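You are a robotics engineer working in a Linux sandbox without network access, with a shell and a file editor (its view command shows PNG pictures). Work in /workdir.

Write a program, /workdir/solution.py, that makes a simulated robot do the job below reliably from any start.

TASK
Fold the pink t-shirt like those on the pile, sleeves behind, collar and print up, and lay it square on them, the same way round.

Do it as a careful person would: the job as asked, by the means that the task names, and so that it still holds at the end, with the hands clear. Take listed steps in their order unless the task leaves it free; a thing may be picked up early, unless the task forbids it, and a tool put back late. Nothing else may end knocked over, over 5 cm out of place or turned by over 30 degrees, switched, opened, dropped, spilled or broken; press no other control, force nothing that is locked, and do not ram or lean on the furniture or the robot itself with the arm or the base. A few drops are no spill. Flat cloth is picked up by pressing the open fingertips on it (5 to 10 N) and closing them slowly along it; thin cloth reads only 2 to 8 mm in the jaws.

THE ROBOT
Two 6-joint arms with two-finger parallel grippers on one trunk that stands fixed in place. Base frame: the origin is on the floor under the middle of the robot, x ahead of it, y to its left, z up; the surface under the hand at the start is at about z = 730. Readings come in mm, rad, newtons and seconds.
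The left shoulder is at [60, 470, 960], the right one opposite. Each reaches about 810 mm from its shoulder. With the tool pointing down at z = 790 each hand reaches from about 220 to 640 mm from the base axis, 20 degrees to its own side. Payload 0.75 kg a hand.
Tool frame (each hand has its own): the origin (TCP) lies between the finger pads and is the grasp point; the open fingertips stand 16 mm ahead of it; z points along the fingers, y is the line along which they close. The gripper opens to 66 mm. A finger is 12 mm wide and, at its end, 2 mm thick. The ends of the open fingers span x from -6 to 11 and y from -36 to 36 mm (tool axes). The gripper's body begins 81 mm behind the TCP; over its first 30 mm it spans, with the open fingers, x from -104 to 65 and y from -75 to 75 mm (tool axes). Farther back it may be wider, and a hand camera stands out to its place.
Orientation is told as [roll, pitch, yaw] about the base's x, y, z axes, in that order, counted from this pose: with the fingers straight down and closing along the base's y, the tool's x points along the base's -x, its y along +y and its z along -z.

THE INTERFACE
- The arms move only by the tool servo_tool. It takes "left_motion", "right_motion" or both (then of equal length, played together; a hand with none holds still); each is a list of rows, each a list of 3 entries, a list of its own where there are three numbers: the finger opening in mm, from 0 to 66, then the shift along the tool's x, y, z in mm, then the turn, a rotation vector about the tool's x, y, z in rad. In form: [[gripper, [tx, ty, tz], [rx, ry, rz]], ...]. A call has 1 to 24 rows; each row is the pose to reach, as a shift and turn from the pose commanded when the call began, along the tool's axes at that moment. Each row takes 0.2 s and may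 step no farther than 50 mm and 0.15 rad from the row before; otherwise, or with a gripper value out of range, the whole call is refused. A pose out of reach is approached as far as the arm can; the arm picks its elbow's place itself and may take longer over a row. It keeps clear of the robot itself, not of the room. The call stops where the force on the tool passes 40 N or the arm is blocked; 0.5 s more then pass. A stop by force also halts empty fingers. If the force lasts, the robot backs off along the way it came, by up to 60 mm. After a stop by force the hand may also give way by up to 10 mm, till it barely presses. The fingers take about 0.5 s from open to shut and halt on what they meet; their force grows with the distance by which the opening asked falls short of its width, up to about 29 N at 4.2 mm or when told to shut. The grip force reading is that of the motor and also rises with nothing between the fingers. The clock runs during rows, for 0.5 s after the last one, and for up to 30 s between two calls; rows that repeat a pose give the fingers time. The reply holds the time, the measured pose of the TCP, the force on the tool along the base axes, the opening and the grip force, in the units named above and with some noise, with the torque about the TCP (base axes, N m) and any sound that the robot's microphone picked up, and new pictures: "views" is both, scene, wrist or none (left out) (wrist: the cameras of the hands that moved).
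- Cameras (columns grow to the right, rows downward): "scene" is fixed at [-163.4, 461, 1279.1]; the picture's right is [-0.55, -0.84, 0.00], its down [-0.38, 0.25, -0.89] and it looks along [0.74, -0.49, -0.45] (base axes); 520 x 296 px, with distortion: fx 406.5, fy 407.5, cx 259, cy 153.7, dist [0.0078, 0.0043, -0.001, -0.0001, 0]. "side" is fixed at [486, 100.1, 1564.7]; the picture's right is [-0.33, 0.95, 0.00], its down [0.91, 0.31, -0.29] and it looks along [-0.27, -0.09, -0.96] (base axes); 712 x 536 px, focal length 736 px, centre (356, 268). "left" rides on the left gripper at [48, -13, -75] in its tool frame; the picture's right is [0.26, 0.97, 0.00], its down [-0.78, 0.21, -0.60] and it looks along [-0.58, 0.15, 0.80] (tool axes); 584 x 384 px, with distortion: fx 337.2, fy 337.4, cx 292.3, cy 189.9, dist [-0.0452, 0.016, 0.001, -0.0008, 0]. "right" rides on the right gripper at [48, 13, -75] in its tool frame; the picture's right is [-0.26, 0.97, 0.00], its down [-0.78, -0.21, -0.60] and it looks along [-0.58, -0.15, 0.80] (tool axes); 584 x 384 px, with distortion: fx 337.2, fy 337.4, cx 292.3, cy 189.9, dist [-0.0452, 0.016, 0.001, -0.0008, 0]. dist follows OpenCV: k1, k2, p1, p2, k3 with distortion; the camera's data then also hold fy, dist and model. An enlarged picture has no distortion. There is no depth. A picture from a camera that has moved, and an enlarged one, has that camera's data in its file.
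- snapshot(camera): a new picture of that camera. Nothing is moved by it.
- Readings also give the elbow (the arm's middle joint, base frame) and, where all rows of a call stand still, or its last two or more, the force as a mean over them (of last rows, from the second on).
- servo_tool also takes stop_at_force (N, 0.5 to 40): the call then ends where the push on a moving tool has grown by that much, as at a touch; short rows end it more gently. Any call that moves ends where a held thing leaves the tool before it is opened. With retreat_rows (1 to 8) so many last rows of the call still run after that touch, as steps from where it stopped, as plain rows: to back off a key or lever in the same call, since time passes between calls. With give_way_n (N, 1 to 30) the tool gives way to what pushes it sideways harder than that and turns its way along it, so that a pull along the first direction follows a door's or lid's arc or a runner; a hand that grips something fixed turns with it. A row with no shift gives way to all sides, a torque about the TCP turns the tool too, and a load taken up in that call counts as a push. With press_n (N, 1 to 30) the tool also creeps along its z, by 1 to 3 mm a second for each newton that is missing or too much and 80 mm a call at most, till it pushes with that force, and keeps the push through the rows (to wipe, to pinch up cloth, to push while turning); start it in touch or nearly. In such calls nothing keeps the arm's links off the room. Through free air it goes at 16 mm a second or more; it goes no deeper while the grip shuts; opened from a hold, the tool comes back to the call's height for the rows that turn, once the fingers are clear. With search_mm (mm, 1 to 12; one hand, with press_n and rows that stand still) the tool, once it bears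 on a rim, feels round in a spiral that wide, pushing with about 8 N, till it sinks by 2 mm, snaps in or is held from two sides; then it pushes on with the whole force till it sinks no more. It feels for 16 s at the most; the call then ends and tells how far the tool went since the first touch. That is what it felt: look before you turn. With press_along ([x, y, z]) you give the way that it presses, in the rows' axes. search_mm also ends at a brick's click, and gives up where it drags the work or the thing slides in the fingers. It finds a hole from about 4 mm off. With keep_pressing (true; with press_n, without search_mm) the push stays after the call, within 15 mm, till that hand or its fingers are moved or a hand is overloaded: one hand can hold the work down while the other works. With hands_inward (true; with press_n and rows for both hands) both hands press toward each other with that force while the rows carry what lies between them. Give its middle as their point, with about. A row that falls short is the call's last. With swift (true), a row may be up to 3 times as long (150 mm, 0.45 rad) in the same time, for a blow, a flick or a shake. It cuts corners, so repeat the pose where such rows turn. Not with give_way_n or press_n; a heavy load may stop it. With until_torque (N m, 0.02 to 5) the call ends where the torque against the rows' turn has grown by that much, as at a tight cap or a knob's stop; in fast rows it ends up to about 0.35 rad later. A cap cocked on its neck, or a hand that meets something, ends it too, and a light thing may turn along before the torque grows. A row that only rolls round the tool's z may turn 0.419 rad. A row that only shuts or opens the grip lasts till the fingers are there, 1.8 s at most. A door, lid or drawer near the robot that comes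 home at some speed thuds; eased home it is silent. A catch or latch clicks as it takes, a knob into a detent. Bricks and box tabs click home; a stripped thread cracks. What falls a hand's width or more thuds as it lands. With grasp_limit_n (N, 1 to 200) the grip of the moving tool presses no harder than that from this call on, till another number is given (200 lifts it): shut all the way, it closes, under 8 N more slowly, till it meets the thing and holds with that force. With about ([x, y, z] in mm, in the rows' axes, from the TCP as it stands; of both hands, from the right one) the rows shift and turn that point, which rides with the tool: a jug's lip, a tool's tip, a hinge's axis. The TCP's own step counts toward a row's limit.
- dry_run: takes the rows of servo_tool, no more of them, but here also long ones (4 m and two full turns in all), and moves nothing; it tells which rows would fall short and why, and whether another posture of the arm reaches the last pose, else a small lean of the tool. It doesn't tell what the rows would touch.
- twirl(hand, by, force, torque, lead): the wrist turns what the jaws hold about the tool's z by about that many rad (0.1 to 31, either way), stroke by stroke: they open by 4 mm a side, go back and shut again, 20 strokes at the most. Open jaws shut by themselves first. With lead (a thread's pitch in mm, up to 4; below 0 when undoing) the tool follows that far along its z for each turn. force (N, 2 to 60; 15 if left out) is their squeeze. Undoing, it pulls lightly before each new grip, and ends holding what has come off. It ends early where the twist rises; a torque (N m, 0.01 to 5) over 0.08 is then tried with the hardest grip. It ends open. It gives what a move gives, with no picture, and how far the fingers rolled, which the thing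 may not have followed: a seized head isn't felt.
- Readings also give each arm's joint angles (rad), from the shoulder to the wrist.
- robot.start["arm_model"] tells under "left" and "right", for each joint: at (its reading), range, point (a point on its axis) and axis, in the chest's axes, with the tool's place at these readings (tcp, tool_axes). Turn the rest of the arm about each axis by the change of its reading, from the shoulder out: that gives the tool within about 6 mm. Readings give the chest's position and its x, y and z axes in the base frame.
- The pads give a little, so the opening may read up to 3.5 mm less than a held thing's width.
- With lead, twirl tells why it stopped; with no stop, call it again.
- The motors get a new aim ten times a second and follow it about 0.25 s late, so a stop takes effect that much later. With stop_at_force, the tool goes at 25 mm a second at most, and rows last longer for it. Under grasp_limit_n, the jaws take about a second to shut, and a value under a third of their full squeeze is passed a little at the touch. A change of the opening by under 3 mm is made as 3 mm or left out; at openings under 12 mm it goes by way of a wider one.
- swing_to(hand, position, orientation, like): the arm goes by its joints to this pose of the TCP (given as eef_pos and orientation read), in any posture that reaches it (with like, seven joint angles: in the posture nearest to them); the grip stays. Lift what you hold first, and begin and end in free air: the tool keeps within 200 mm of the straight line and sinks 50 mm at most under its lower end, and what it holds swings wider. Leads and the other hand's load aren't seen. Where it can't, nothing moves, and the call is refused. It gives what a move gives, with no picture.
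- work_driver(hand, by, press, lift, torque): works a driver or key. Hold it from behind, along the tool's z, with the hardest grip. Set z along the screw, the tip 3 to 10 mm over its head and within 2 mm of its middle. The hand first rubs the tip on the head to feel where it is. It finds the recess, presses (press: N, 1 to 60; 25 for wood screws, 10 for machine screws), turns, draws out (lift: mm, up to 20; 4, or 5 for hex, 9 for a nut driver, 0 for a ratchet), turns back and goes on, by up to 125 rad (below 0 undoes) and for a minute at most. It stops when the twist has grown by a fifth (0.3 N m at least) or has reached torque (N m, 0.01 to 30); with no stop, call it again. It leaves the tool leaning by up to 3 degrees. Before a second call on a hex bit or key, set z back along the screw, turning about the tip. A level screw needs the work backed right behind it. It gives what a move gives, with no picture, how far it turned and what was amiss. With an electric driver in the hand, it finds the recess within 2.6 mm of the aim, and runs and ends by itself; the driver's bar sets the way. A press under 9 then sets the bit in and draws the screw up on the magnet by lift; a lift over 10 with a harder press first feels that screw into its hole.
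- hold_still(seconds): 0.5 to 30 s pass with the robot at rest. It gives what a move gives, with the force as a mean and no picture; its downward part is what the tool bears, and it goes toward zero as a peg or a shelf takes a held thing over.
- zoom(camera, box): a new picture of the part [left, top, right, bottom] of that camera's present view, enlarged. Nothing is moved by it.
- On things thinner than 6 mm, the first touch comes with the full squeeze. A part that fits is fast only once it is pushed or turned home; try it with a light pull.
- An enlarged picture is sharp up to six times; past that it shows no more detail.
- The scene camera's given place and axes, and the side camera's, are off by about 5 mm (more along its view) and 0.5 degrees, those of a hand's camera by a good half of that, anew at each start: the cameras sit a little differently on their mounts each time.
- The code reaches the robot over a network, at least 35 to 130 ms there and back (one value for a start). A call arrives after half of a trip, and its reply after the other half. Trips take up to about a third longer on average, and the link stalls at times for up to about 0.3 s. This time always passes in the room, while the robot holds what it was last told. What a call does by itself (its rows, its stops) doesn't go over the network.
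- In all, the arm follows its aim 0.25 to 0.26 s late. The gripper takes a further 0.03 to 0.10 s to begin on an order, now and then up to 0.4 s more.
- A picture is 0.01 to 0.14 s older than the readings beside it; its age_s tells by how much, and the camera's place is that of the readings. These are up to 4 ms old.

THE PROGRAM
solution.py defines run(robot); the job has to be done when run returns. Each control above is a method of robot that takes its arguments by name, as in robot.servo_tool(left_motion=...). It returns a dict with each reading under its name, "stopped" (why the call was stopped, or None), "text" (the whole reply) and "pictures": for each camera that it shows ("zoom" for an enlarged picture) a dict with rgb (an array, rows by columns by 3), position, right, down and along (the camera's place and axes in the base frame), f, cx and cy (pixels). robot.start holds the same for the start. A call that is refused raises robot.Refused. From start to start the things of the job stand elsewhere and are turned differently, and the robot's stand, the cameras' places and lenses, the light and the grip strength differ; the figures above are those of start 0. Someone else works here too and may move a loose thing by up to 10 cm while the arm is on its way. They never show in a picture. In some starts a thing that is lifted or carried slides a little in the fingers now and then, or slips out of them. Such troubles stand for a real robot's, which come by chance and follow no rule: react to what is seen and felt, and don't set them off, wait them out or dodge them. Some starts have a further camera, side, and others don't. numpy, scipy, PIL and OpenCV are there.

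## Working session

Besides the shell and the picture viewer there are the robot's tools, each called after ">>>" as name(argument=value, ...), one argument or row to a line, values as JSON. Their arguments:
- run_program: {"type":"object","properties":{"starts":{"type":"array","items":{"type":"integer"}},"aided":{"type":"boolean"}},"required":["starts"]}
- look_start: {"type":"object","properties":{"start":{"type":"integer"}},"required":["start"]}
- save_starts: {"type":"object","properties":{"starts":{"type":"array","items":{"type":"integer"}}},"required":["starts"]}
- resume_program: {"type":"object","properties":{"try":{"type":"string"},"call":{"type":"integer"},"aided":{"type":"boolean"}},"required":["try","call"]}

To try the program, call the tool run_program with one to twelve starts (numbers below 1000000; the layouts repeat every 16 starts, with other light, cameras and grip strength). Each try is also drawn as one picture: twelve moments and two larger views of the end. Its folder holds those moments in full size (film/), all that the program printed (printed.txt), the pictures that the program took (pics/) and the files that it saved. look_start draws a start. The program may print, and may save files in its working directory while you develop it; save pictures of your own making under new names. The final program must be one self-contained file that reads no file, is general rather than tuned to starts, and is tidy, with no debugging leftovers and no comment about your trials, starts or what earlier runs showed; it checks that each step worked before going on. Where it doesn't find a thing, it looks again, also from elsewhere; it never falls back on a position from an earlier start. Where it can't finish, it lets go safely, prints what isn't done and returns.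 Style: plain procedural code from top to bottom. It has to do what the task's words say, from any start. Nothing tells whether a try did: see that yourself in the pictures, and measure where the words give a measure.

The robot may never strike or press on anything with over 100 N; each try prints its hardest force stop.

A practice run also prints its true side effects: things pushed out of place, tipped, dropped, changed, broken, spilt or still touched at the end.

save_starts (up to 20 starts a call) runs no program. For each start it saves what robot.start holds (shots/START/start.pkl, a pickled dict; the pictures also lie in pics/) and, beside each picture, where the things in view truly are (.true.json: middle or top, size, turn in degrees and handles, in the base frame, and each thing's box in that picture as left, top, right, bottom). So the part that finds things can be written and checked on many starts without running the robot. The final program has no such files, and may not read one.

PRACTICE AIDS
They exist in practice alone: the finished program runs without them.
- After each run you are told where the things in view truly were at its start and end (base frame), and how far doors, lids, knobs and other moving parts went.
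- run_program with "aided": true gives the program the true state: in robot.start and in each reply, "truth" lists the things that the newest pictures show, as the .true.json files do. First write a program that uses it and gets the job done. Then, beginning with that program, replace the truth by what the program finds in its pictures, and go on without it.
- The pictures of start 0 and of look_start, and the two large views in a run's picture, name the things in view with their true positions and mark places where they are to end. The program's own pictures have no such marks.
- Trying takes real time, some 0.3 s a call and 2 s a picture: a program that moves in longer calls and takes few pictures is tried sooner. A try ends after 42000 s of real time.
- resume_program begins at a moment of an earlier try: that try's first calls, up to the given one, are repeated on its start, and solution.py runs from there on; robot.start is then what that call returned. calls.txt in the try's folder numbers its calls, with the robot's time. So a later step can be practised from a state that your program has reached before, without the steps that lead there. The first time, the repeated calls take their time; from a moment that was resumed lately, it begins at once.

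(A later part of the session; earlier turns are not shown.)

>>> run_program(
  starts=[0,1,2,3,4,5,6,7,11,13,14,15],
  aided=true,
)

```text
start 0: the program ran to its end; ended at 32 s after 22 calls; force stops 0; side effects: shirt is still touched; picture: runs/008_start0/film.png
truly, at the start (base frame, mm): stencilled pink t-shirt middle [451.0, 90.0, 732.0], its own corners (two of the hem, then the upper outer ends) [[248.0, 291.0, 732.0], [196.0, -38.0, 732.0], [525.0, -177.0, 733.0], [604.0, 321.0, 733.0]], the middle of its top edge [651.0, 58.0, 732.0], 100% lying open
truly, at the end (base frame, mm): stencilled pink t-shirt middle [440.0, 99.0, 738.0], its own corners (two of the hem, then the upper outer ends) [[276.0, 308.0, 732.0], [207.0, -17.0, 735.0], [495.0, -168.0, 731.0], [581.0, 324.0, 733.0]], the middle of its top edge [627.0, 63.0, 732.0], 96% lying open; folded yellow t-shirt middle [447.0, -339.0, 740.0], turned -101.0 degrees; folded green t-shirt middle [438.0, -336.0, 761.0], turned -99.0 degrees
variant (26, 7, [20, 14, 0])
[near] t=4.4 real=9 | l [492 215 742] c[-5 -0 -5] F[-1 1 1] w26.1/0.2 | r [302 -16 742] c[-1 -5 -7] F[-0 2 1] w26.1/0.0
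[pressed] t=5.9 real=44 | l [492 215 733] c[-5 0 -7] F[-6 3 10] w25.7/0.0 | r [302 -16 731] c[-1 -5 -7] F[-3 -4 10] w26.1/0.6
[shut] t=12.7 real=238 | l [493 211 733] c[-6 4 -7] F[-4 3 9] w0.0/22.8 | r [303 -15 730] c[-3 -7 -7] F[-2 -4 8] w0.0/21.6
[lifted] t=13.7 real=262 | l [485 215 768] c[ 2 -0 13] F[ 3 -3 -2] w0.0/22.6 | r [299 -21 765] c[ 1 -0 13] F[ 2 5 -3] w0.0/22.0
    TRUE {'centre': [453, 98, 732], 'top_z': 738, 'own_corners': [[254, 299, 732], [199, -26, 732], [523, -170, 732], [604, 327, 732]], 'lies_open': 1.0, 'neck': [651, 65, 732]}
    TRUE {'centre': [453, 98, 732], 'top_z': 738, 'own_corners': [[254, 299, 732], [199, -26, 732], [523, -170, 732], [604, 327, 732]], 'lies_open': 1.0, 'neck': [651, 65, 732]}
[near] t=22.0 real=291 | l [357 237 742] c[-7 1 -2] F[2 0 3] w26.1/0.0 | r [451 -36 742] c[-1 -6 -1] F[1 2 2] w26.1/0.2
[pressed] t=23.6 real=318 | l [357 237 733] c[-7 1 -7] F[-3 3 15] w26.1/0.3 | r [451 -36 731] c[-2 -6 -7] F[-6 -7 9] w26.1/0.1
[shut] t=30.1 real=508 | l [358 235 733] c[-8 3 -7] F[-1 1 9] w4.6/3.2 | r [453 -34 731] c[-4 -8 -7] F[-4 -3 10] w5.0/4.5
[lifted] t=31.6 real=548 | l [350 241 775] c[ 0 -3 6] F[ 1 -1 -4] w2.6/29.3 | r [445 -42 757] c[ 4 0 22] F[ 2 4 -3] w4.6/4.3
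    TRUE {'centre': [440, 99, 738], 'top_z': 790, 'own_corners': [[276, 308, 732], [207, -17, 735], [495, -168, 731], [581, 324, 733]], 'lies_open': 0.96, 'neck': [627, 63, 732]}

start 1: the program crashed; ended at 26 s after 18 calls; force stops 0; side effects: shirt is still touched; picture: runs/008_start1/film.png
truly, at the start (base frame, mm): stencilled pink t-shirt middle [463.0, 142.0, 732.0], its own corners (two of the hem, then the upper outer ends) [[226.0, 301.0, 732.0], [237.0, -32.0, 732.0], [586.0, -106.0, 733.0], [569.0, 398.0, 733.0]], the middle of its top edge [666.0, 149.0, 732.0], 100% lying open; folded green t-shirt middle [475.0, -314.0, 761.0], turned -61.0 degrees
truly, at the end (base frame, mm): stencilled pink t-shirt middle [459.0, 154.0, 733.0], its own corners (two of the hem, then the upper outer ends) [[237.0, 314.0, 732.0], [241.0, -19.0, 732.0], [583.0, -86.0, 732.0], [525.0, 393.0, 731.0]], the middle of its top edge [661.0, 170.0, 732.0], 99% lying open; folded yellow t-shirt middle [481.0, -309.0, 740.0], turned -64.0 degrees; folded green t-shirt middle [475.0, -314.0, 761.0], turned -61.0 degrees
variant (32, 7, [26, 20, 14, 0])
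[near] t=4.0 real=7 | l [480 272 743] c[-6 -0 -5] F[ 2 -0 2] w32.0/0.0 | r [337 11 743] c[ 0 -5 -7] F[1 2 2] w32.0/0.0
[pressed] t=5.7 real=35 | l [480 272 732] c[-6 -0 -7] F[-2 3 12] w32.0/0.2 | r [337 10 729] c[ 0 -4 -7] F[-1 -1 3] w32.0/0.0
[shut] t=12.7 real=296 | l [480 271 732] c[-7 1 -7] F[-2 2 9] w5.0/5.3 | r [339 12 728] c[-2 -7 -7] F[-1 -2 9] w0.0/21.3
[lifted] t=13.7 real=328 | l [473 274 769] c[ 1 -2 11] F[ 4 -1 -3] w5.0/5.1 | r [335  6 759] c[ 2 -0 16] F[ 4 7 -2] w0.0/21.4
    TRUE {'centre': [459, 152, 736], 'top_z': 781, 'own_corners': [[231, 311, 732], [242, -22, 732], [588, -89, 732], [524, 390, 732]], 'lies_open': 0.99, 'neck': [659, 169, 732]}
    TRUE {'centre': [459, 152, 733], 'top_z': 756, 'own_corners': [[230, 312, 732], [242, -21, 732], [587, -89, 732], [524, 391, 731]], 'lies_open': 1.0, 'neck': [660, 167, 732]}
[near] t=22.7 real=406 | l [343 269 742] c[-7 -0 -3] F[ 2 -1 2] w31.8/0.1 | r [491 22 741] c[ 1 -6 1] F[1 1 2] w32.0/0.0
[pressed] t=24.3 real=436 | l [343 269 732] c[-7 -0 -7] F[-3 4 20] w32.0/1.2 | r [494 25 730] c[-1 -1 -8] F[-10 -9  6] w31.8/0.1
   TEXT ['right hand out of reach, approached as far as the arm can: row 2 (row 2: joint 2 at its end (1 is at the shoulder); short by 0.0 mm and 0.0 rad)']
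[HALT] t=26.1 real=492 | l [343 269 732] c[-6 0 -7] F[-1 2 8] w19.8/0.1 | r [495 26 730] c[-2 -2 -8] F[-8 -9 7] w20.0/0.1
Traceback (most recent call last):
  File "solution.py", line 137, in run
    hold(gr,gs,press_n=pr,views='wrist'); show('shut')
    ~~~~^^^^^^^^^^^^^^^^^^^^^^^^^^^^^^^^
  File "solution.py", line 116, in hold
    def hold(hs,gs,**kw): return play({h:[(S[h]['p'],S[h]['R'],g) for g in gs] for h in hs},**kw)
                                 ~~~~^^^^^^^^^^^^^^^^^^^^^^^^^^^^^^^^^^^^^^^^^^^^^^^^^^^^^^^^^^^^
  File "solution.py", line 80, in play
    raise Halt()
<run_path>.Halt

start 2: the program ran to its end; ended at 32 s after 22 calls; force stops 0; side effects: shirt is still touched; picture: runs/008_start2/film.png
truly, at the start (base frame, mm): stencilled pink t-shirt middle [446.0, -35.0, 732.0], its own corners (two of the hem, then the upper outer ends) [[213.0, 130.0, 732.0], [216.0, -203.0, 732.0], [563.0, -286.0, 733.0], [559.0, 218.0, 733.0]], the middle of its top edge [649.0, -33.0, 732.0], 100% lying open; folded green t-shirt middle [422.0, -545.0, 761.0], turned -60.0 degrees; folded yellow t-shirt middle [428.0, -540.0, 740.0], turned -62.0 degrees
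truly, at the end (base frame, mm): stencilled pink t-shirt middle [431.0, -39.0, 740.0], its own corners (two of the hem, then the upper outer ends) [[235.0, 110.0, 744.0], [228.0, -203.0, 737.0], [496.0, -273.0, 743.0], [534.0, 210.0, 733.0]], the middle of its top edge [619.0, -44.0, 732.0], 91% lying open; folded green t-shirt middle [422.0, -545.0, 761.0], turned -60.0 degrees
variant (40, 7, [33, 26, 20, 14, 0])
[near] t=3.8 real=5 | l [463 93 743] c[-1 6 -5] F[ 0 -2 1] w40.0/0.1 | r [ 318 -165 742] c[-6 -1 -7] F[2 1 3] w40.0/0.0
[pressed] t=5.3 real=33 | l [463 94 731] c[-0 5 -7] F[-3 2 9] w40.2/0.3 | r [ 318 -164 732] c[-7 -2 -7] F[-2 -2 15] w40.2/0.5
[shut] t=12.4 real=331 | l [465 92 730] c[-2 7 -7] F[-3 3 9] w3.0/4.1 | r [ 319 -162 732] c[-7 -4 -7] F[ 0 -0 9] w5.0/3.8
[lifted] t=13.9 real=367 | l [458 98 764] c[ 5 1 14] F[ 2 -4 -3] w1.9/30.9 | r [ 313 -169 776] c[-2 2 4] F[ 3 3 -3] w4.6/3.6
    TRUE {'centre': [436, -39, 741], 'top_z': 788, 'own_corners': [[217, 94, 743], [247, -213, 733], [537, -271, 743], [533, 211, 732]], 'lies_open': 0.91, 'neck': [633, -34, 732]}
    TRUE {'centre': [435, -39, 733], 'top_z': 755, 'own_corners': [[214, 101, 743], [228, -216, 733], [538, -274, 743], [534, 211, 731]], 'lies_open': 0.97, 'neck': [633, -34, 732]}
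[near] t=22.4 real=426 | l [328 67 741] c[-8 3 -1] F[ 0 -1 2] w40.0/0.0 | r [ 477 -179 742] c[-1 -5 -4] F[0 1 2] w39.5/0.3
[pressed] t=23.9 real=452 | l [328 66 731] c[-8 4 -7] F[-3 4 11] w39.8/0.1 | r [ 477 -180 732] c[-1 -4 -7] F[-4 -3 11] w39.7/0.6
[shut] t=30.9 real=644 | l [329 64 731] c[-8 5 -7] F[-2 4 8] w5.0/4.8 | r [ 479 -179 733] c[-4 -5 -7] F[-4 -1 9] w4.2/6.7
[lifted] t=31.9 real=666 | l [324 71 767] c[-4 -2 12] F[ 2 -3 -3] w4.5/3.0 | r [ 474 -183 767] c[ 2 -1 13] F[ 6 6 -3] w3.8/6.1
    TRUE {'centre': [431, -39, 740], 'top_z': 783, 'own_corners': [[235, 110, 744], [228, -203, 738], [496, -273, 743], [534, 209, 733]], 'lies_open': 0.91, 'neck': [619, -44, 732]}

start 3: the program ran to its end; ended at 29 s after 22 calls; force stops 0; side effects: shirt is still touched; picture: runs/008_start3/film.png
truly, at the start (base frame, mm): stencilled pink t-shirt middle [424.0, 12.0, 732.0], its own corners (two of the hem, then the upper outer ends) [[192.0, 177.0, 732.0], [193.0, -156.0, 732.0], [540.0, -240.0, 733.0], [537.0, 265.0, 733.0]], the middle of its top edge [627.0, 13.0, 732.0], 100% lying open; folded green t-shirt middle [439.0, -446.0, 761.0], turned -109.0 degrees; folded yellow t-shirt middle [449.0, -443.0, 740.0], turned -112.0 degrees
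truly, at the end (base frame, mm): stencilled pink t-shirt middle [409.0, 12.0, 739.0], its own corners (two of the hem, then the upper outer ends) [[219.0, 179.0, 733.0], [203.0, -153.0, 736.0], [487.0, -229.0, 732.0], [510.0, 262.0, 732.0]], the middle of its top edge [597.0, 10.0, 732.0], 93% lying open; folded yellow t-shirt middle [449.0, -443.0, 740.0], turned -112.0 degrees; folded green t-shirt middle [439.0, -446.0, 761.0], turned -109.0 degrees
variant (32, 7, [0])
[near] t=3.9 real=8 | l [442 139 743] c[-1 5 -6] F[ 0 -2 1] w31.9/0.0 | r [ 295 -118 742] c[-6 -5 -6] F[1 1 2] w31.9/0.1
[pressed] t=5.5 real=36 | l [444 139 732] c[-3 5 -7] F[-2 2 10] w31.9/0.1 | r [ 295 -118 732] c[-6 -6 -7] F[-2 -4 13] w32.2/0.3
[shut] t=11.1 real=249 | l [445 137 732] c[-4 7 -7] F[-1 -1 10] w4.9/8.6 | r [ 296 -117 732] c[-6 -7 -7] F[-1 -2 9] w4.6/8.7
[lifted] t=12.1 real=288 | l [437 144 767] c[ 4 0 13] F[ 2 -4 -3] w4.6/7.9 | r [ 292 -123 774] c[-2 -0 6] F[ 2 4 -2] w4.6/8.3
    TRUE {'centre': [415, 14, 742], 'top_z': 785, 'own_corners': [[198, 151, 732], [217, -168, 733], [529, -220, 732], [502, 260, 733]], 'lies_open': 0.92, 'neck': [604, 29, 732]}
    TRUE {'centre': [413, 12, 733], 'top_z': 749, 'own_corners': [[191, 161, 732], [202, -169, 732], [528, -225, 731], [503, 263, 731]], 'lies_open': 0.98, 'neck': [609, 24, 732]}
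[near] t=20.3 real=372 | l [304 119 742] c[-6 1 -2] F[0 0 2] w31.6/0.1 | r [ 451 -129 743] c[-3 -6 -5] F[-0 2 2] w31.6/0.2
[pressed] t=21.9 real=400 | l [304 118 733] c[-6 1 -7] F[-2 4 15] w31.6/0.0 | r [ 452 -128 732] c[-3 -7 -7] F[-2 -2 10] w31.6/0.0
[shut] t=27.4 real=584 | l [304 117 733] c[-6 2 -7] F[0 2 9] w5.2/6.2 | r [ 454 -128 732] c[-5 -7 -7] F[-2 -2 9] w4.9/7.3
[lifted] t=28.4 real=609 | l [300 124 772] c[-2 -5 9] F[ 1 -0 -3] w4.9/5.1 | r [ 447 -133 767] c[ 1 -2 14] F[ 6 5 -3] w4.6/6.0
    TRUE {'centre': [409, 12, 739], 'top_z': 785, 'own_corners': [[219, 179, 733], [203, -153, 736], [487, -229, 732], [510, 262, 732]], 'lies_open': 0.93, 'neck': [597, 10, 732]}

start 4: the program crashed; ended at 14 s after 6 calls; force stops 0; side effects: shirt is still touched; picture: runs/008_start4/film.png
truly, at the start (base frame, mm): stencilled pink t-shirt middle [428.0, 103.0, 732.0], its own corners (two of the hem, then the upper outer ends) [[196.0, 269.0, 732.0], [197.0, -64.0, 732.0], [544.0, -149.0, 733.0], [542.0, 356.0, 733.0]], the middle of its top edge [631.0, 104.0, 732.0], 100% lying open; folded green t-shirt middle [378.0, -385.0, 761.0], turned -91.0 degrees
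truly, at the end (base frame, mm): stencilled pink t-shirt middle [422.0, 89.0, 735.0], its own corners (two of the hem, then the upper outer ends) [[191.0, 248.0, 732.0], [219.0, -82.0, 732.0], [531.0, -158.0, 732.0], [531.0, 342.0, 732.0]], the middle of its top edge [623.0, 91.0, 732.0], 100% lying open
variant (32, 10, [26, 20, 14, 0])
[near] t=4.4 real=9 | l [446 231 742] c[-2 6 -6] F[ 0 -1 2] w32.0/0.1 | r [299 -26 741] c[-5 -3 -7] F[0 2 3] w32.0/0.1
[pressed] t=6.0 real=55 | l [447 230 732] c[-4 7 -7] F[-5 2 16] w32.2/0.7 | r [299 -25 733] c[-5 -5 -7] F[-2 -6 15] w32.3/0.5
[shut] t=12.7 real=328 | l [450 230 731] c[-7 7 -7] F[-1 -0 12] w0.0/24.3 | r [300 -23 733] c[-6 -7 -7] F[-1 -4 12] w4.7/7.9
   TEXT ['stopped in row 2 (left hand): the held thing left the tool; the commanded pose is now the measured one']
[HALT] t=14.3 real=376 | l [440 237 767] c[ 4 0 12] F[-1 1 -0] w0.0/24.4 | r [297 -30 767] c[-3 1 14] F[ 0 -0 1] w4.6/6.8
Traceback (most recent call last):
  File "solution.py", line 138, in run
    go(**{h:(S[h]['p']+UP*55,) for h in SH}); show('lifted'); snap('left','right'); look('side')
    ~~^^^^^^^^^^^^^^^^^^^^^^^^^^^^^^^^^^^^^^
  File "solution.py", line 95, in go
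    def go(step=40,lean=True,**goals): return path(goals,step,lean)
                                              ~~~~^^^^^^^^^^^^^^^^^
  File "solution.py", line 94, in path
    return play(out,**kw)
  File "solution.py", line 80, in play
    raise Halt()
<run_path>.Halt

start 5: the program ran to its end; ended at 43 s after 22 calls; force stops 0; side effects: shirt is still touched; picture: runs/008_start5/film.png
truly, at the start (base frame, mm): stencilled pink t-shirt middle [497.0, -88.0, 732.0], its own corners (two of the hem, then the upper outer ends) [[298.0, 116.0, 732.0], [240.0, -212.0, 732.0], [567.0, -356.0, 733.0], [653.0, 141.0, 733.0]], the middle of its top edge [697.0, -123.0, 732.0], 100% lying open; folded green t-shirt middle [502.0, -547.0, 761.0], turned -69.0 degrees; folded yellow t-shirt middle [511.0, -538.0, 740.0], turned -72.0 degrees
truly, at the end (base frame, mm): stencilled pink t-shirt middle [487.0, -83.0, 740.0], its own corners (two of the hem, then the upper outer ends) [[331.0, 113.0, 740.0], [248.0, -189.0, 740.0], [503.0, -329.0, 731.0], [637.0, 137.0, 733.0]], the middle of its top edge [669.0, -127.0, 732.0], 91% lying open; folded yellow t-shirt middle [511.0, -538.0, 740.0], turned -72.0 degrees; folded green t-shirt middle [502.0, -547.0, 761.0], turned -69.0 degrees
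variant (32, 4, [26, 20, 14, 0])
[near] t=4.1 real=6 | l [537 34 743] c[ 0 6 -7] F[ 0 -2 1] w31.9/0.0 | r [ 347 -194 742] c[-7 1 -6] F[2 1 2] w31.9/0.1
[pressed] t=5.7 real=36 | l [540 32 734] c[ 1 7 -8] F[-9 9 6] w31.9/0.1 | r [ 347 -194 732] c[-6 1 -7] F[ 0 -1 2] w31.9/0.0
[shut] t=12.6 real=322 | l [542 30 734] c[-1 8 -8] F[-2 -0 7] w4.2/9.4 | r [ 348 -192 731] c[-7 -1 -7] F[0 0 6] w3.4/4.4
[lifted] t=14.1 real=373 | l [538 35 763] c[ 3 4 17] F[ 10 -11 -3] w4.2/9.4 | r [ 342 -197 775] c[-2 4 5] F[ 2 1 -3] w2.2/33.0
    TRUE {'centre': [493, -83, 739], 'top_z': 787, 'own_corners': [[303, 91, 741], [257, -207, 734], [553, -339, 733], [635, 138, 733]], 'lies_open': 0.93, 'neck': [684, -115, 732]}
    TRUE {'centre': [494, -83, 734], 'top_z': 756, 'own_corners': [[304, 95, 741], [257, -206, 739], [553, -339, 732], [635, 139, 732]], 'lies_open': 0.95, 'neck': [685, -115, 732]}
[near] t=23.2 real=474 | l [411 47 743] c[-8 0 -6] F[ 2 -0 3] w32.2/0.1 | r [ 510 -225 742] c[-5 -4 -6] F[2 1 2] w32.2/0.0
[pressed] t=24.8 real=511 | l [411 45 734] c[-8 1 -7] F[-3 4 9] w32.2/0.1 | r [ 511 -225 732] c[-6 -4 -7] F[-2 -1 8] w31.9/0.2
[shut] t=41.3 real=861 | l [411 45 733] c[-8 2 -7] F[ 1 -1 6] w3.9/7.3 | r [ 511 -227 731] c[-6 -3 -7] F[-2 -1 6] w3.1/33.2
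[lifted] t=42.3 real=875 | l [405 52 768] c[-2 -5 13] F[ 2 -4 -3] w3.4/5.3 | r [ 506 -229 771] c[-1 -0 8] F[ 8 3 -2] w3.1/33.2
    TRUE {'centre': [487, -83, 740], 'top_z': 784, 'own_corners': [[331, 113, 740], [248, -189, 740], [503, -329, 731], [637, 137, 733]], 'lies_open': 0.91, 'neck': [669, -127, 732]}

start 6: the program ran to its end; ended at 31 s after 22 calls; force stops 0; side effects: shirt is still touched; picture: runs/008_start6/film.png
truly, at the start (base frame, mm): stencilled pink t-shirt middle [465.0, 115.0, 732.0], its own corners (two of the hem, then the upper outer ends) [[226.0, 271.0, 732.0], [242.0, -62.0, 732.0], [592.0, -131.0, 733.0], [568.0, 373.0, 733.0]], the middle of its top edge [668.0, 125.0, 732.0], 100% lying open
truly, at the end (base frame, mm): stencilled pink t-shirt middle [453.0, 118.0, 740.0], its own corners (two of the hem, then the upper outer ends) [[267.0, 271.0, 741.0], [259.0, -57.0, 732.0], [543.0, -114.0, 741.0], [521.0, 367.0, 731.0]], the middle of its top edge [639.0, 131.0, 732.0], 89% lying open; folded yellow t-shirt middle [407.0, -395.0, 740.0], turned -104.0 degrees; folded green t-shirt middle [398.0, -393.0, 761.0], turned -101.0 degrees
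variant (50, 7, [40, 30, 20, 0])
[near] t=3.9 real=7 | l [481 246 743] c[-6 -1 -6] F[ 1 -1 2] w50.2/0.1 | r [341 -19 742] c[ 1 -6 -7] F[0 1 2] w50.2/0.1
[pressed] t=5.5 real=39 | l [481 246 733] c[-7 -1 -7] F[-3 2 11] w49.8/0.1 | r [341 -18 733] c[ 1 -7 -7] F[-4 -5 10] w49.8/0.1
[shut] t=12.3 real=269 | l [481 241 733] c[-6 4 -7] F[-2 0 9] w3.4/29.8 | r [343 -16 732] c[-1 -9 -7] F[1 2 9] w4.2/6.7
[lifted] t=13.2 real=297 | l [472 244 768] c[ 2 1 12] F[ 2 -2 -3] w3.4/28.7 | r [338 -23 767] c[ 4 -2 13] F[ 4 7 -4] w3.8/7.1
    TRUE {'centre': [456, 114, 742], 'top_z': 788, 'own_corners': [[239, 236, 743], [264, -74, 732], [577, -111, 739], [517, 359, 732]], 'lies_open': 0.9, 'neck': [645, 140, 732]}
    TRUE {'centre': [456, 115, 733], 'top_z': 756, 'own_corners': [[236, 250, 741], [253, -71, 735], [577, -114, 737], [518, 360, 731]], 'lies_open': 0.95, 'neck': [650, 136, 732]}
[near] t=21.7 real=369 | l [350 215 742] c[-7 -0 -3] F[ 1 -1 2] w50.2/0.0 | r [499 -30 742] c[ 5 -3 6] F[-9 -8 2] w49.8/0.1
[pressed] t=23.3 real=401 | l [351 215 733] c[-8 -0 -7] F[-2 3 19] w50.2/0.5 | r [504 -26 736] c[ 1 -3 -8] F[-7 -6 7] w49.8/0.3
[shut] t=30.1 real=589 | l [351 213 732] c[-7 2 -7] F[ 1 -0 10] w4.2/9.7 | r [508 -23 736] c[-4 -6 -8] F[-12 -11  8] w3.0/9.4
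[lifted] t=31.0 real=621 | l [345 219 775] c[-1 -4 6] F[ 2 -0 -4] w3.8/9.7 | r [503 -30 759] c[ 2 1 24] F[ 8 7 -3] w3.0/9.0
    TRUE {'centre': [453, 118, 740], 'top_z': 802, 'own_corners': [[267, 271, 741], [259, -57, 732], [543, -114, 741], [521, 367, 731]], 'lies_open': 0.89, 'neck': [639, 131, 732]}

start 7: the program crashed; ended at 29 s after 18 calls; force stops 0; side effects: shirt is still touched; picture: runs/008_start7/film.png
truly, at the start (base frame, mm): stencilled pink t-shirt middle [463.0, 129.0, 732.0], its own corners (two of the hem, then the upper outer ends) [[204.0, 248.0, 732.0], [268.0, -79.0, 732.0], [624.0, -96.0, 732.0], [527.0, 399.0, 733.0]], the middle of its top edge [662.0, 169.0, 732.0], 100% lying open; folded green t-shirt middle [440.0, -347.0, 761.0], turned -86.0 degrees; folded yellow t-shirt middle [452.0, -340.0, 740.0], turned -89.0 degrees
truly, at the end (base frame, mm): stencilled pink t-shirt middle [467.0, 144.0, 733.0], its own corners (two of the hem, then the upper outer ends) [[226.0, 258.0, 734.0], [299.0, -66.0, 732.0], [626.0, -70.0, 733.0], [485.0, 395.0, 731.0]], the middle of its top edge [656.0, 195.0, 732.0], 96% lying open; folded yellow t-shirt middle [452.0, -340.0, 740.0], turned -89.0 degrees; folded green t-shirt middle [440.0, -347.0, 761.0], turned -86.0 degrees
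variant (20, 10, [14, 0])
[near] t=3.8 real=12 | l [458 260 741] c[-7 -1 -6] F[ 2 -1 2] w20.0/0.0 | r [358 -22 742] c[ 4 -2 -4] F[-5 -6 2] w20.5/0.1
[pressed] t=5.3 real=55 | l [459 259 732] c[-8 0 -7] F[-4 3 16] w20.0/0.1 | r [361 -17 735] c[ 0 -7 -7] F[-5 -7 11] w20.2/0.0
[shut] t=11.3 real=308 | l [460 258 732] c[-8 2 -7] F[-4 4 12] w4.5/4.9 | r [362 -14 734] c[ -1 -10 -7] F[-3 -3 12] w0.0/26.4
[lifted] t=12.8 real=343 | l [451 262 767] c[ 0 -3 12] F[ 3 -1 -4] w1.8/33.1 | r [357 -23 764] c[ 5 -2 18] F[ 2 6 -2] w0.0/26.4
    TRUE {'centre': [460, 141, 735], 'top_z': 775, 'own_corners': [[208, 254, 732], [281, -71, 732], [627, -72, 732], [480, 389, 732]], 'lies_open': 0.99, 'neck': [651, 193, 732]}
    TRUE {'centre': [461, 142, 733], 'top_z': 753, 'own_corners': [[210, 256, 732], [280, -70, 732], [627, -73, 731], [485, 395, 731]], 'lies_open': 1.0, 'neck': [653, 192, 732]}
[near] t=21.1 real=431 | l [330 233 742] c[-7 1 -0] F[ 0 -0 2] w19.8/0.1 | r [516 17 744] c[ 5 -7 5] F[-10 -6  4] w20.0/0.5
[pressed] t=22.6 real=476 | l [331 233 732] c[-8 1 -7] F[-5 4 21] w19.5/0.0 | r [524 25 744] c[ -2 -5 -11] F[-8 -7 9] w20.0/0.0
   TEXT ['right hand out of reach, approached as far as the arm can: row 2 (row 2: joint 2 at its end (1 is at the shoulder); short by 0.0 mm and 0.0 rad)']
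[HALT] t=28.6 real=638 | l [332 232 732] c[-9 2 -7] F[ 0 1 11] w4.2/4.6 | r [526 26 744] c[ -4 -6 -12] F[ 0 -0 9] w2.0/5.1
Traceback (most recent call last):
  File "solution.py", line 137, in run
    hold(gr,gs,press_n=pr,views='wrist'); show('shut')
    ~~~~^^^^^^^^^^^^^^^^^^^^^^^^^^^^^^^^
  File "solution.py", line 116, in hold
    def hold(hs,gs,**kw): return play({h:[(S[h]['p'],S[h]['R'],g) for g in gs] for h in hs},**kw)
                                 ~~~~^^^^^^^^^^^^^^^^^^^^^^^^^^^^^^^^^^^^^^^^^^^^^^^^^^^^^^^^^^^^
  File "solution.py", line 80, in play
    raise Halt()
<run_path>.Halt

start 11: the program crashed; ended at 13 s after 6 calls; force stops 0; side effects: shirt is still touched; picture: runs/008_start11/film.png
truly, at the start (base frame, mm): stencilled pink t-shirt middle [464.0, -64.0, 732.0], its own corners (two of the hem, then the upper outer ends) [[233.0, 103.0, 732.0], [232.0, -230.0, 732.0], [579.0, -316.0, 733.0], [579.0, 188.0, 733.0]], the middle of its top edge [667.0, -64.0, 732.0], 100% lying open; folded green t-shirt middle [453.0, -517.0, 761.0], turned -89.0 degrees; folded yellow t-shirt middle [463.0, -514.0, 740.0], turned -92.0 degrees
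truly, at the end (base frame, mm): stencilled pink t-shirt middle [462.0, -57.0, 734.0], its own corners (two of the hem, then the upper outer ends) [[240.0, 107.0, 732.0], [241.0, -225.0, 732.0], [575.0, -304.0, 732.0], [553.0, 188.0, 732.0]], the middle of its top edge [661.0, -53.0, 732.0], 100% lying open
variant (26, 10, [0])
[near] t=3.8 real=10 | l [483 63 743] c[ 1 6 -6] F[ 1 -1 1] w25.8/0.1 | r [ 334 -195 743] c[-5 -0 -6] F[2 0 1] w25.8/0.1
[pressed] t=5.5 real=50 | l [484 62 733] c[-1 7 -7] F[-6 5 11] w26.2/0.4 | r [ 334 -194 733] c[-6 -1 -7] F[-3 -4 19] w26.2/0.6
[shut] t=11.1 real=240 | l [486 60 733] c[-3 9 -7] F[-6 5 11] w4.2/2.4 | r [ 334 -194 733] c[-6 -1 -7] F[-2 -4 13] w0.0/11.1
   TEXT ['stopped in row 2 (right hand): the held thing left the tool; the commanded pose is now the measured one']
[HALT] t=12.8 real=283 | l [478 68 761] c[ 5 1 20] F[-8 6 1] w1.5/26.2 | r [ 329 -199 775] c[-1 3 6] F[-0 -1 -1] w0.0/11.0
Traceback (most recent call last):
  File "solution.py", line 138, in run
    go(**{h:(S[h]['p']+UP*55,) for h in SH}); show('lifted'); snap('left','right'); look('side')
    ~~^^^^^^^^^^^^^^^^^^^^^^^^^^^^^^^^^^^^^^
  File "solution.py", line 95, in go
    def go(step=40,lean=True,**goals): return path(goals,step,lean)
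                                              ~~~~^^^^^^^^^^^^^^^^^
  File "solution.py", line 94, in path
    return play(out,**kw)
  File "solution.py", line 80, in play
    raise Halt()
<run_path>.Halt

start 13: the program crashed; ended at 8 s after 5 calls; force stops 0; side effects: shirt is still touched; picture: runs/008_start13/film.png
truly, at the start (base frame, mm): stencilled pink t-shirt middle [499.0, -105.0, 732.0], its own corners (two of the hem, then the upper outer ends) [[305.0, 103.0, 732.0], [239.0, -223.0, 732.0], [562.0, -375.0, 733.0], [661.0, 120.0, 733.0]], the middle of its top edge [698.0, -145.0, 732.0], 100% lying open; folded green t-shirt middle [474.0, -528.0, 761.0], turned -60.0 degrees; folded yellow t-shirt middle [480.0, -524.0, 740.0], turned -63.0 degrees
truly, at the end (base frame, mm): stencilled pink t-shirt middle [502.0, -108.0, 732.0], its own corners (two of the hem, then the upper outer ends) [[317.0, 101.0, 732.0], [242.0, -220.0, 732.0], [561.0, -376.0, 732.0], [658.0, 116.0, 733.0]], the middle of its top edge [699.0, -148.0, 732.0], 100% lying open; folded yellow t-shirt middle [480.0, -524.0, 740.0], turned -63.0 degrees; folded green t-shirt middle [474.0, -528.0, 761.0], turned -60.0 degrees
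variant (32, 7, [28, 24, 20, 16, 12, 0])
[near] t=4.0 real=13 | l [543 16 742] c[ 1 5 -6] F[ 1 -1 1] w32.0/0.1 | r [ 348 -208 741] c[-8 -0 -5] F[2 2 2] w32.0/0.1
[pressed] t=5.5 real=49 | l [548 13 734] c[-0 6 -8] F[-8 7 7] w31.9/0.1 | r [ 349 -206 734] c[-9 -2 -7] F[-1 -2 14] w31.5/0.1
   TEXT ['left hand out of reach, approached as far as the arm can: row 3 (row 3: joint 2 at its end (1 is at the shoulder); short by 0.0 mm and 0.0 rad)']
[HALT] t=8.0 real=123 | l [551  9 734] c[ -3 10 -10] F[ 3 -5 9] w19.0/0.0 | r [ 348 -205 734] c[-8 -3 -7] F[ 0 -0 8] w18.1/0.2
Traceback (most recent call last):
  File "solution.py", line 137, in run
    hold(gr,gs,press_n=pr,views='wrist'); show('shut')
    ~~~~^^^^^^^^^^^^^^^^^^^^^^^^^^^^^^^^
  File "solution.py", line 116, in hold
    def hold(hs,gs,**kw): return play({h:[(S[h]['p'],S[h]['R'],g) for g in gs] for h in hs},**kw)
                                 ~~~~^^^^^^^^^^^^^^^^^^^^^^^^^^^^^^^^^^^^^^^^^^^^^^^^^^^^^^^^^^^^
  File "solution.py", line 80, in play
    raise Halt()
<run_path>.Halt

start 14: the program ran to its end; ended at 29 s after 22 calls; force stops 0; side effects: shirt is still touched; picture: runs/008_start14/film.png
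truly, at the start (base frame, mm): stencilled pink t-shirt middle [449.0, -34.0, 732.0], its own corners (two of the hem, then the upper outer ends) [[225.0, 142.0, 732.0], [211.0, -191.0, 732.0], [553.0, -291.0, 733.0], [574.0, 213.0, 733.0]], the middle of its top edge [652.0, -43.0, 732.0], 100% lying open; folded green t-shirt middle [383.0, -454.0, 761.0], turned -99.0 degrees; folded yellow t-shirt middle [393.0, -457.0, 740.0], turned -101.0 degrees
truly, at the end (base frame, mm): stencilled pink t-shirt middle [435.0, -33.0, 739.0], its own corners (two of the hem, then the upper outer ends) [[251.0, 138.0, 735.0], [223.0, -193.0, 735.0], [502.0, -277.0, 738.0], [544.0, 212.0, 732.0]], the middle of its top edge [623.0, -43.0, 732.0], 92% lying open; folded yellow t-shirt middle [393.0, -457.0, 740.0], turned -101.0 degrees; folded green t-shirt middle [383.0, -454.0, 761.0], turned -99.0 degrees
variant (40, 7, [0])
[near] t=3.6 real=7 | l [474 93 743] c[-1 6 -7] F[0 0 1] w40.0/0.0 | r [ 313 -158 742] c[-3 -4 -5] F[0 0 2] w40.0/0.1
[pressed] t=5.2 real=47 | l [474 93 732] c[-1 6 -7] F[-6 4 9] w40.0/0.0 | r [ 314 -157 734] c[-4 -4 -7] F[-3 -4 16] w40.0/0.6
[shut] t=10.8 real=263 | l [476 91 732] c[-3 9 -7] F[-5 2 9] w3.5/32.0 | r [ 315 -156 734] c[-5 -5 -7] F[-1 -1 9] w4.7/9.8
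[lifted] t=11.8 real=295 | l [469 97 764] c[ 5 3 16] F[ 7 -8 -4] w3.5/32.2 | r [ 310 -162 776] c[-0 1 6] F[ 1 3 -4] w4.5/9.0
    TRUE {'centre': [442, -34, 742], 'top_z': 786, 'own_corners': [[228, 109, 732], [240, -203, 732], [544, -273, 733], [541, 209, 732]], 'lies_open': 0.91, 'neck': [632, -27, 732]}
    TRUE {'centre': [439, -34, 733], 'top_z': 751, 'own_corners': [[221, 121, 732], [227, -208, 732], [543, -276, 732], [543, 213, 731]], 'lies_open': 0.96, 'neck': [635, -32, 732]}
[near] t=20.3 real=391 | l [334 78 743] c[-6 3 -1] F[ 0 -1 1] w40.6/0.1 | r [ 477 -173 742] c[ 1 -3 -1] F[-5 -4 1] w39.6/0.1
[pressed] t=21.9 real=429 | l [334 77 732] c[-6 3 -7] F[-2 4 10] w40.4/0.0 | r [ 480 -171 735] c[-2 -5 -7] F[-5 -4 9] w39.6/0.9
[shut] t=27.5 real=617 | l [335 76 732] c[-7 4 -7] F[-1 2 10] w4.8/9.6 | r [ 482 -170 734] c[-4 -6 -7] F[-5 -4 9] w3.6/11.5
[lifted] t=28.5 real=640 | l [330 83 770] c[-1 -3 11] F[ 1 -2 -3] w4.7/9.0 | r [ 476 -175 766] c[ 2 -1 15] F[ 5 3 -3] w3.6/11.2
    TRUE {'centre': [435, -33, 739], 'top_z': 784, 'own_corners': [[251, 138, 735], [223, -193, 735], [502, -277, 738], [544, 212, 732]], 'lies_open': 0.93, 'neck': [623, -43, 732]}

start 15: the program crashed; ended at 28 s after 19 calls; force stops 0; side effects: shirt is still touched; picture: runs/008_start15/film.png
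truly, at the start (base frame, mm): stencilled pink t-shirt middle [453.0, 50.0, 732.0], its own corners (two of the hem, then the upper outer ends) [[213.0, 203.0, 732.0], [231.0, -130.0, 732.0], [582.0, -196.0, 733.0], [553.0, 308.0, 733.0]], the middle of its top edge [656.0, 61.0, 732.0], 100% lying open; folded green t-shirt middle [434.0, -475.0, 761.0], turned -78.0 degrees; folded yellow t-shirt middle [444.0, -463.0, 740.0], turned -81.0 degrees
truly, at the end (base frame, mm): stencilled pink t-shirt middle [439.0, 58.0, 736.0], its own corners (two of the hem, then the upper outer ends) [[243.0, 214.0, 732.0], [226.0, -119.0, 733.0], [556.0, -180.0, 733.0], [511.0, 311.0, 731.0]], the middle of its top edge [634.0, 76.0, 732.0], 95% lying open; folded yellow t-shirt middle [444.0, -463.0, 740.0], turned -81.0 degrees; folded green t-shirt middle [434.0, -475.0, 761.0], turned -78.0 degrees
variant (26, 7, [22, 18, 14, 10, 6, 0])
[near] t=3.8 real=5 | l [466 176 743] c[-2 6 -6] F[ 1 -1 3] w26.0/0.1 | r [331 -87 743] c[-4 -0 -5] F[-1 -2 2] w26.0/0.1
[pressed] t=5.4 real=28 | l [466 177 731] c[-2 6 -7] F[-3 2 9] w25.9/0.0 | r [331 -86 731] c[-4 -1 -7] F[-3 -4 9] w26.1/0.2
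[shut] t=7.8 real=105 | l [467 175 731] c[-3 8 -7] F[-4 2 9] w2.3/27.5 | r [332 -82 731] c[-5 -5 -7] F[ 0 -1 9] w3.5/28.6
[lifted] t=9.0 real=155 | l [461 179 767] c[ 3 3 12] F[ 6 -5 -3] w2.1/28.6 | r [328 -88 769] c[-1 1 10] F[ 3 4 -2] w3.5/28.2
    TRUE {'centre': [444, 54, 741], 'top_z': 781, 'own_corners': [[221, 182, 732], [252, -139, 733], [576, -171, 732], [504, 303, 732]], 'lies_open': 0.92, 'neck': [631, 85, 732]}
    TRUE {'centre': [443, 55, 733], 'top_z': 755, 'own_corners': [[215, 192, 732], [242, -138, 732], [576, -172, 731], [504, 306, 731]], 'lies_open': 0.97, 'neck': [635, 82, 732]}
[near] t=17.7 real=251 | l [330 154 742] c[-7 3 -2] F[ 1 -1 3] w26.1/0.1 | r [489 -84 742] c[ 2 -7 -3] F[1 1 3] w26.5/0.0
[pressed] t=19.3 real=280 | l [330 154 731] c[-7 3 -7] F[-2 3 12] w25.9/0.0 | r [489 -84 731] c[ 1 -7 -7] F[-6 -4 9] w26.4/0.1
[shut] t=26.5 real=516 | l [331 153 731] c[-8 5 -7] F[-0 2 9] w5.5/4.8 | r [492 -84 731] c[-2 -7 -7] F[-6 -5 8] w3.5/3.1
   TEXT ['stopped in row 2 (right hand): the held thing left the tool; the commanded pose is now the measured one']
[HALT] t=28.4 real=565 | l [325 160 773] c[-2 -2 6] F[-1 1 0] w5.3/4.6 | r [483 -92 761] c[ 7 1 19] F[-7 -6 0] w0.0/21.9
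Traceback (most recent call last):
  File "solution.py", line 138, in run
    go(**{h:(S[h]['p']+UP*55,) for h in SH}); show('lifted'); snap('left','right'); look('side')
    ~~^^^^^^^^^^^^^^^^^^^^^^^^^^^^^^^^^^^^^^
  File "solution.py", line 95, in go
    def go(step=40,lean=True,**goals): return path(goals,step,lean)
                                              ~~~~^^^^^^^^^^^^^^^^^
  File "solution.py", line 94, in path
    return play(out,**kw)
  File "solution.py", line 80, in play
    raise Halt()
<run_path>.Halt
```

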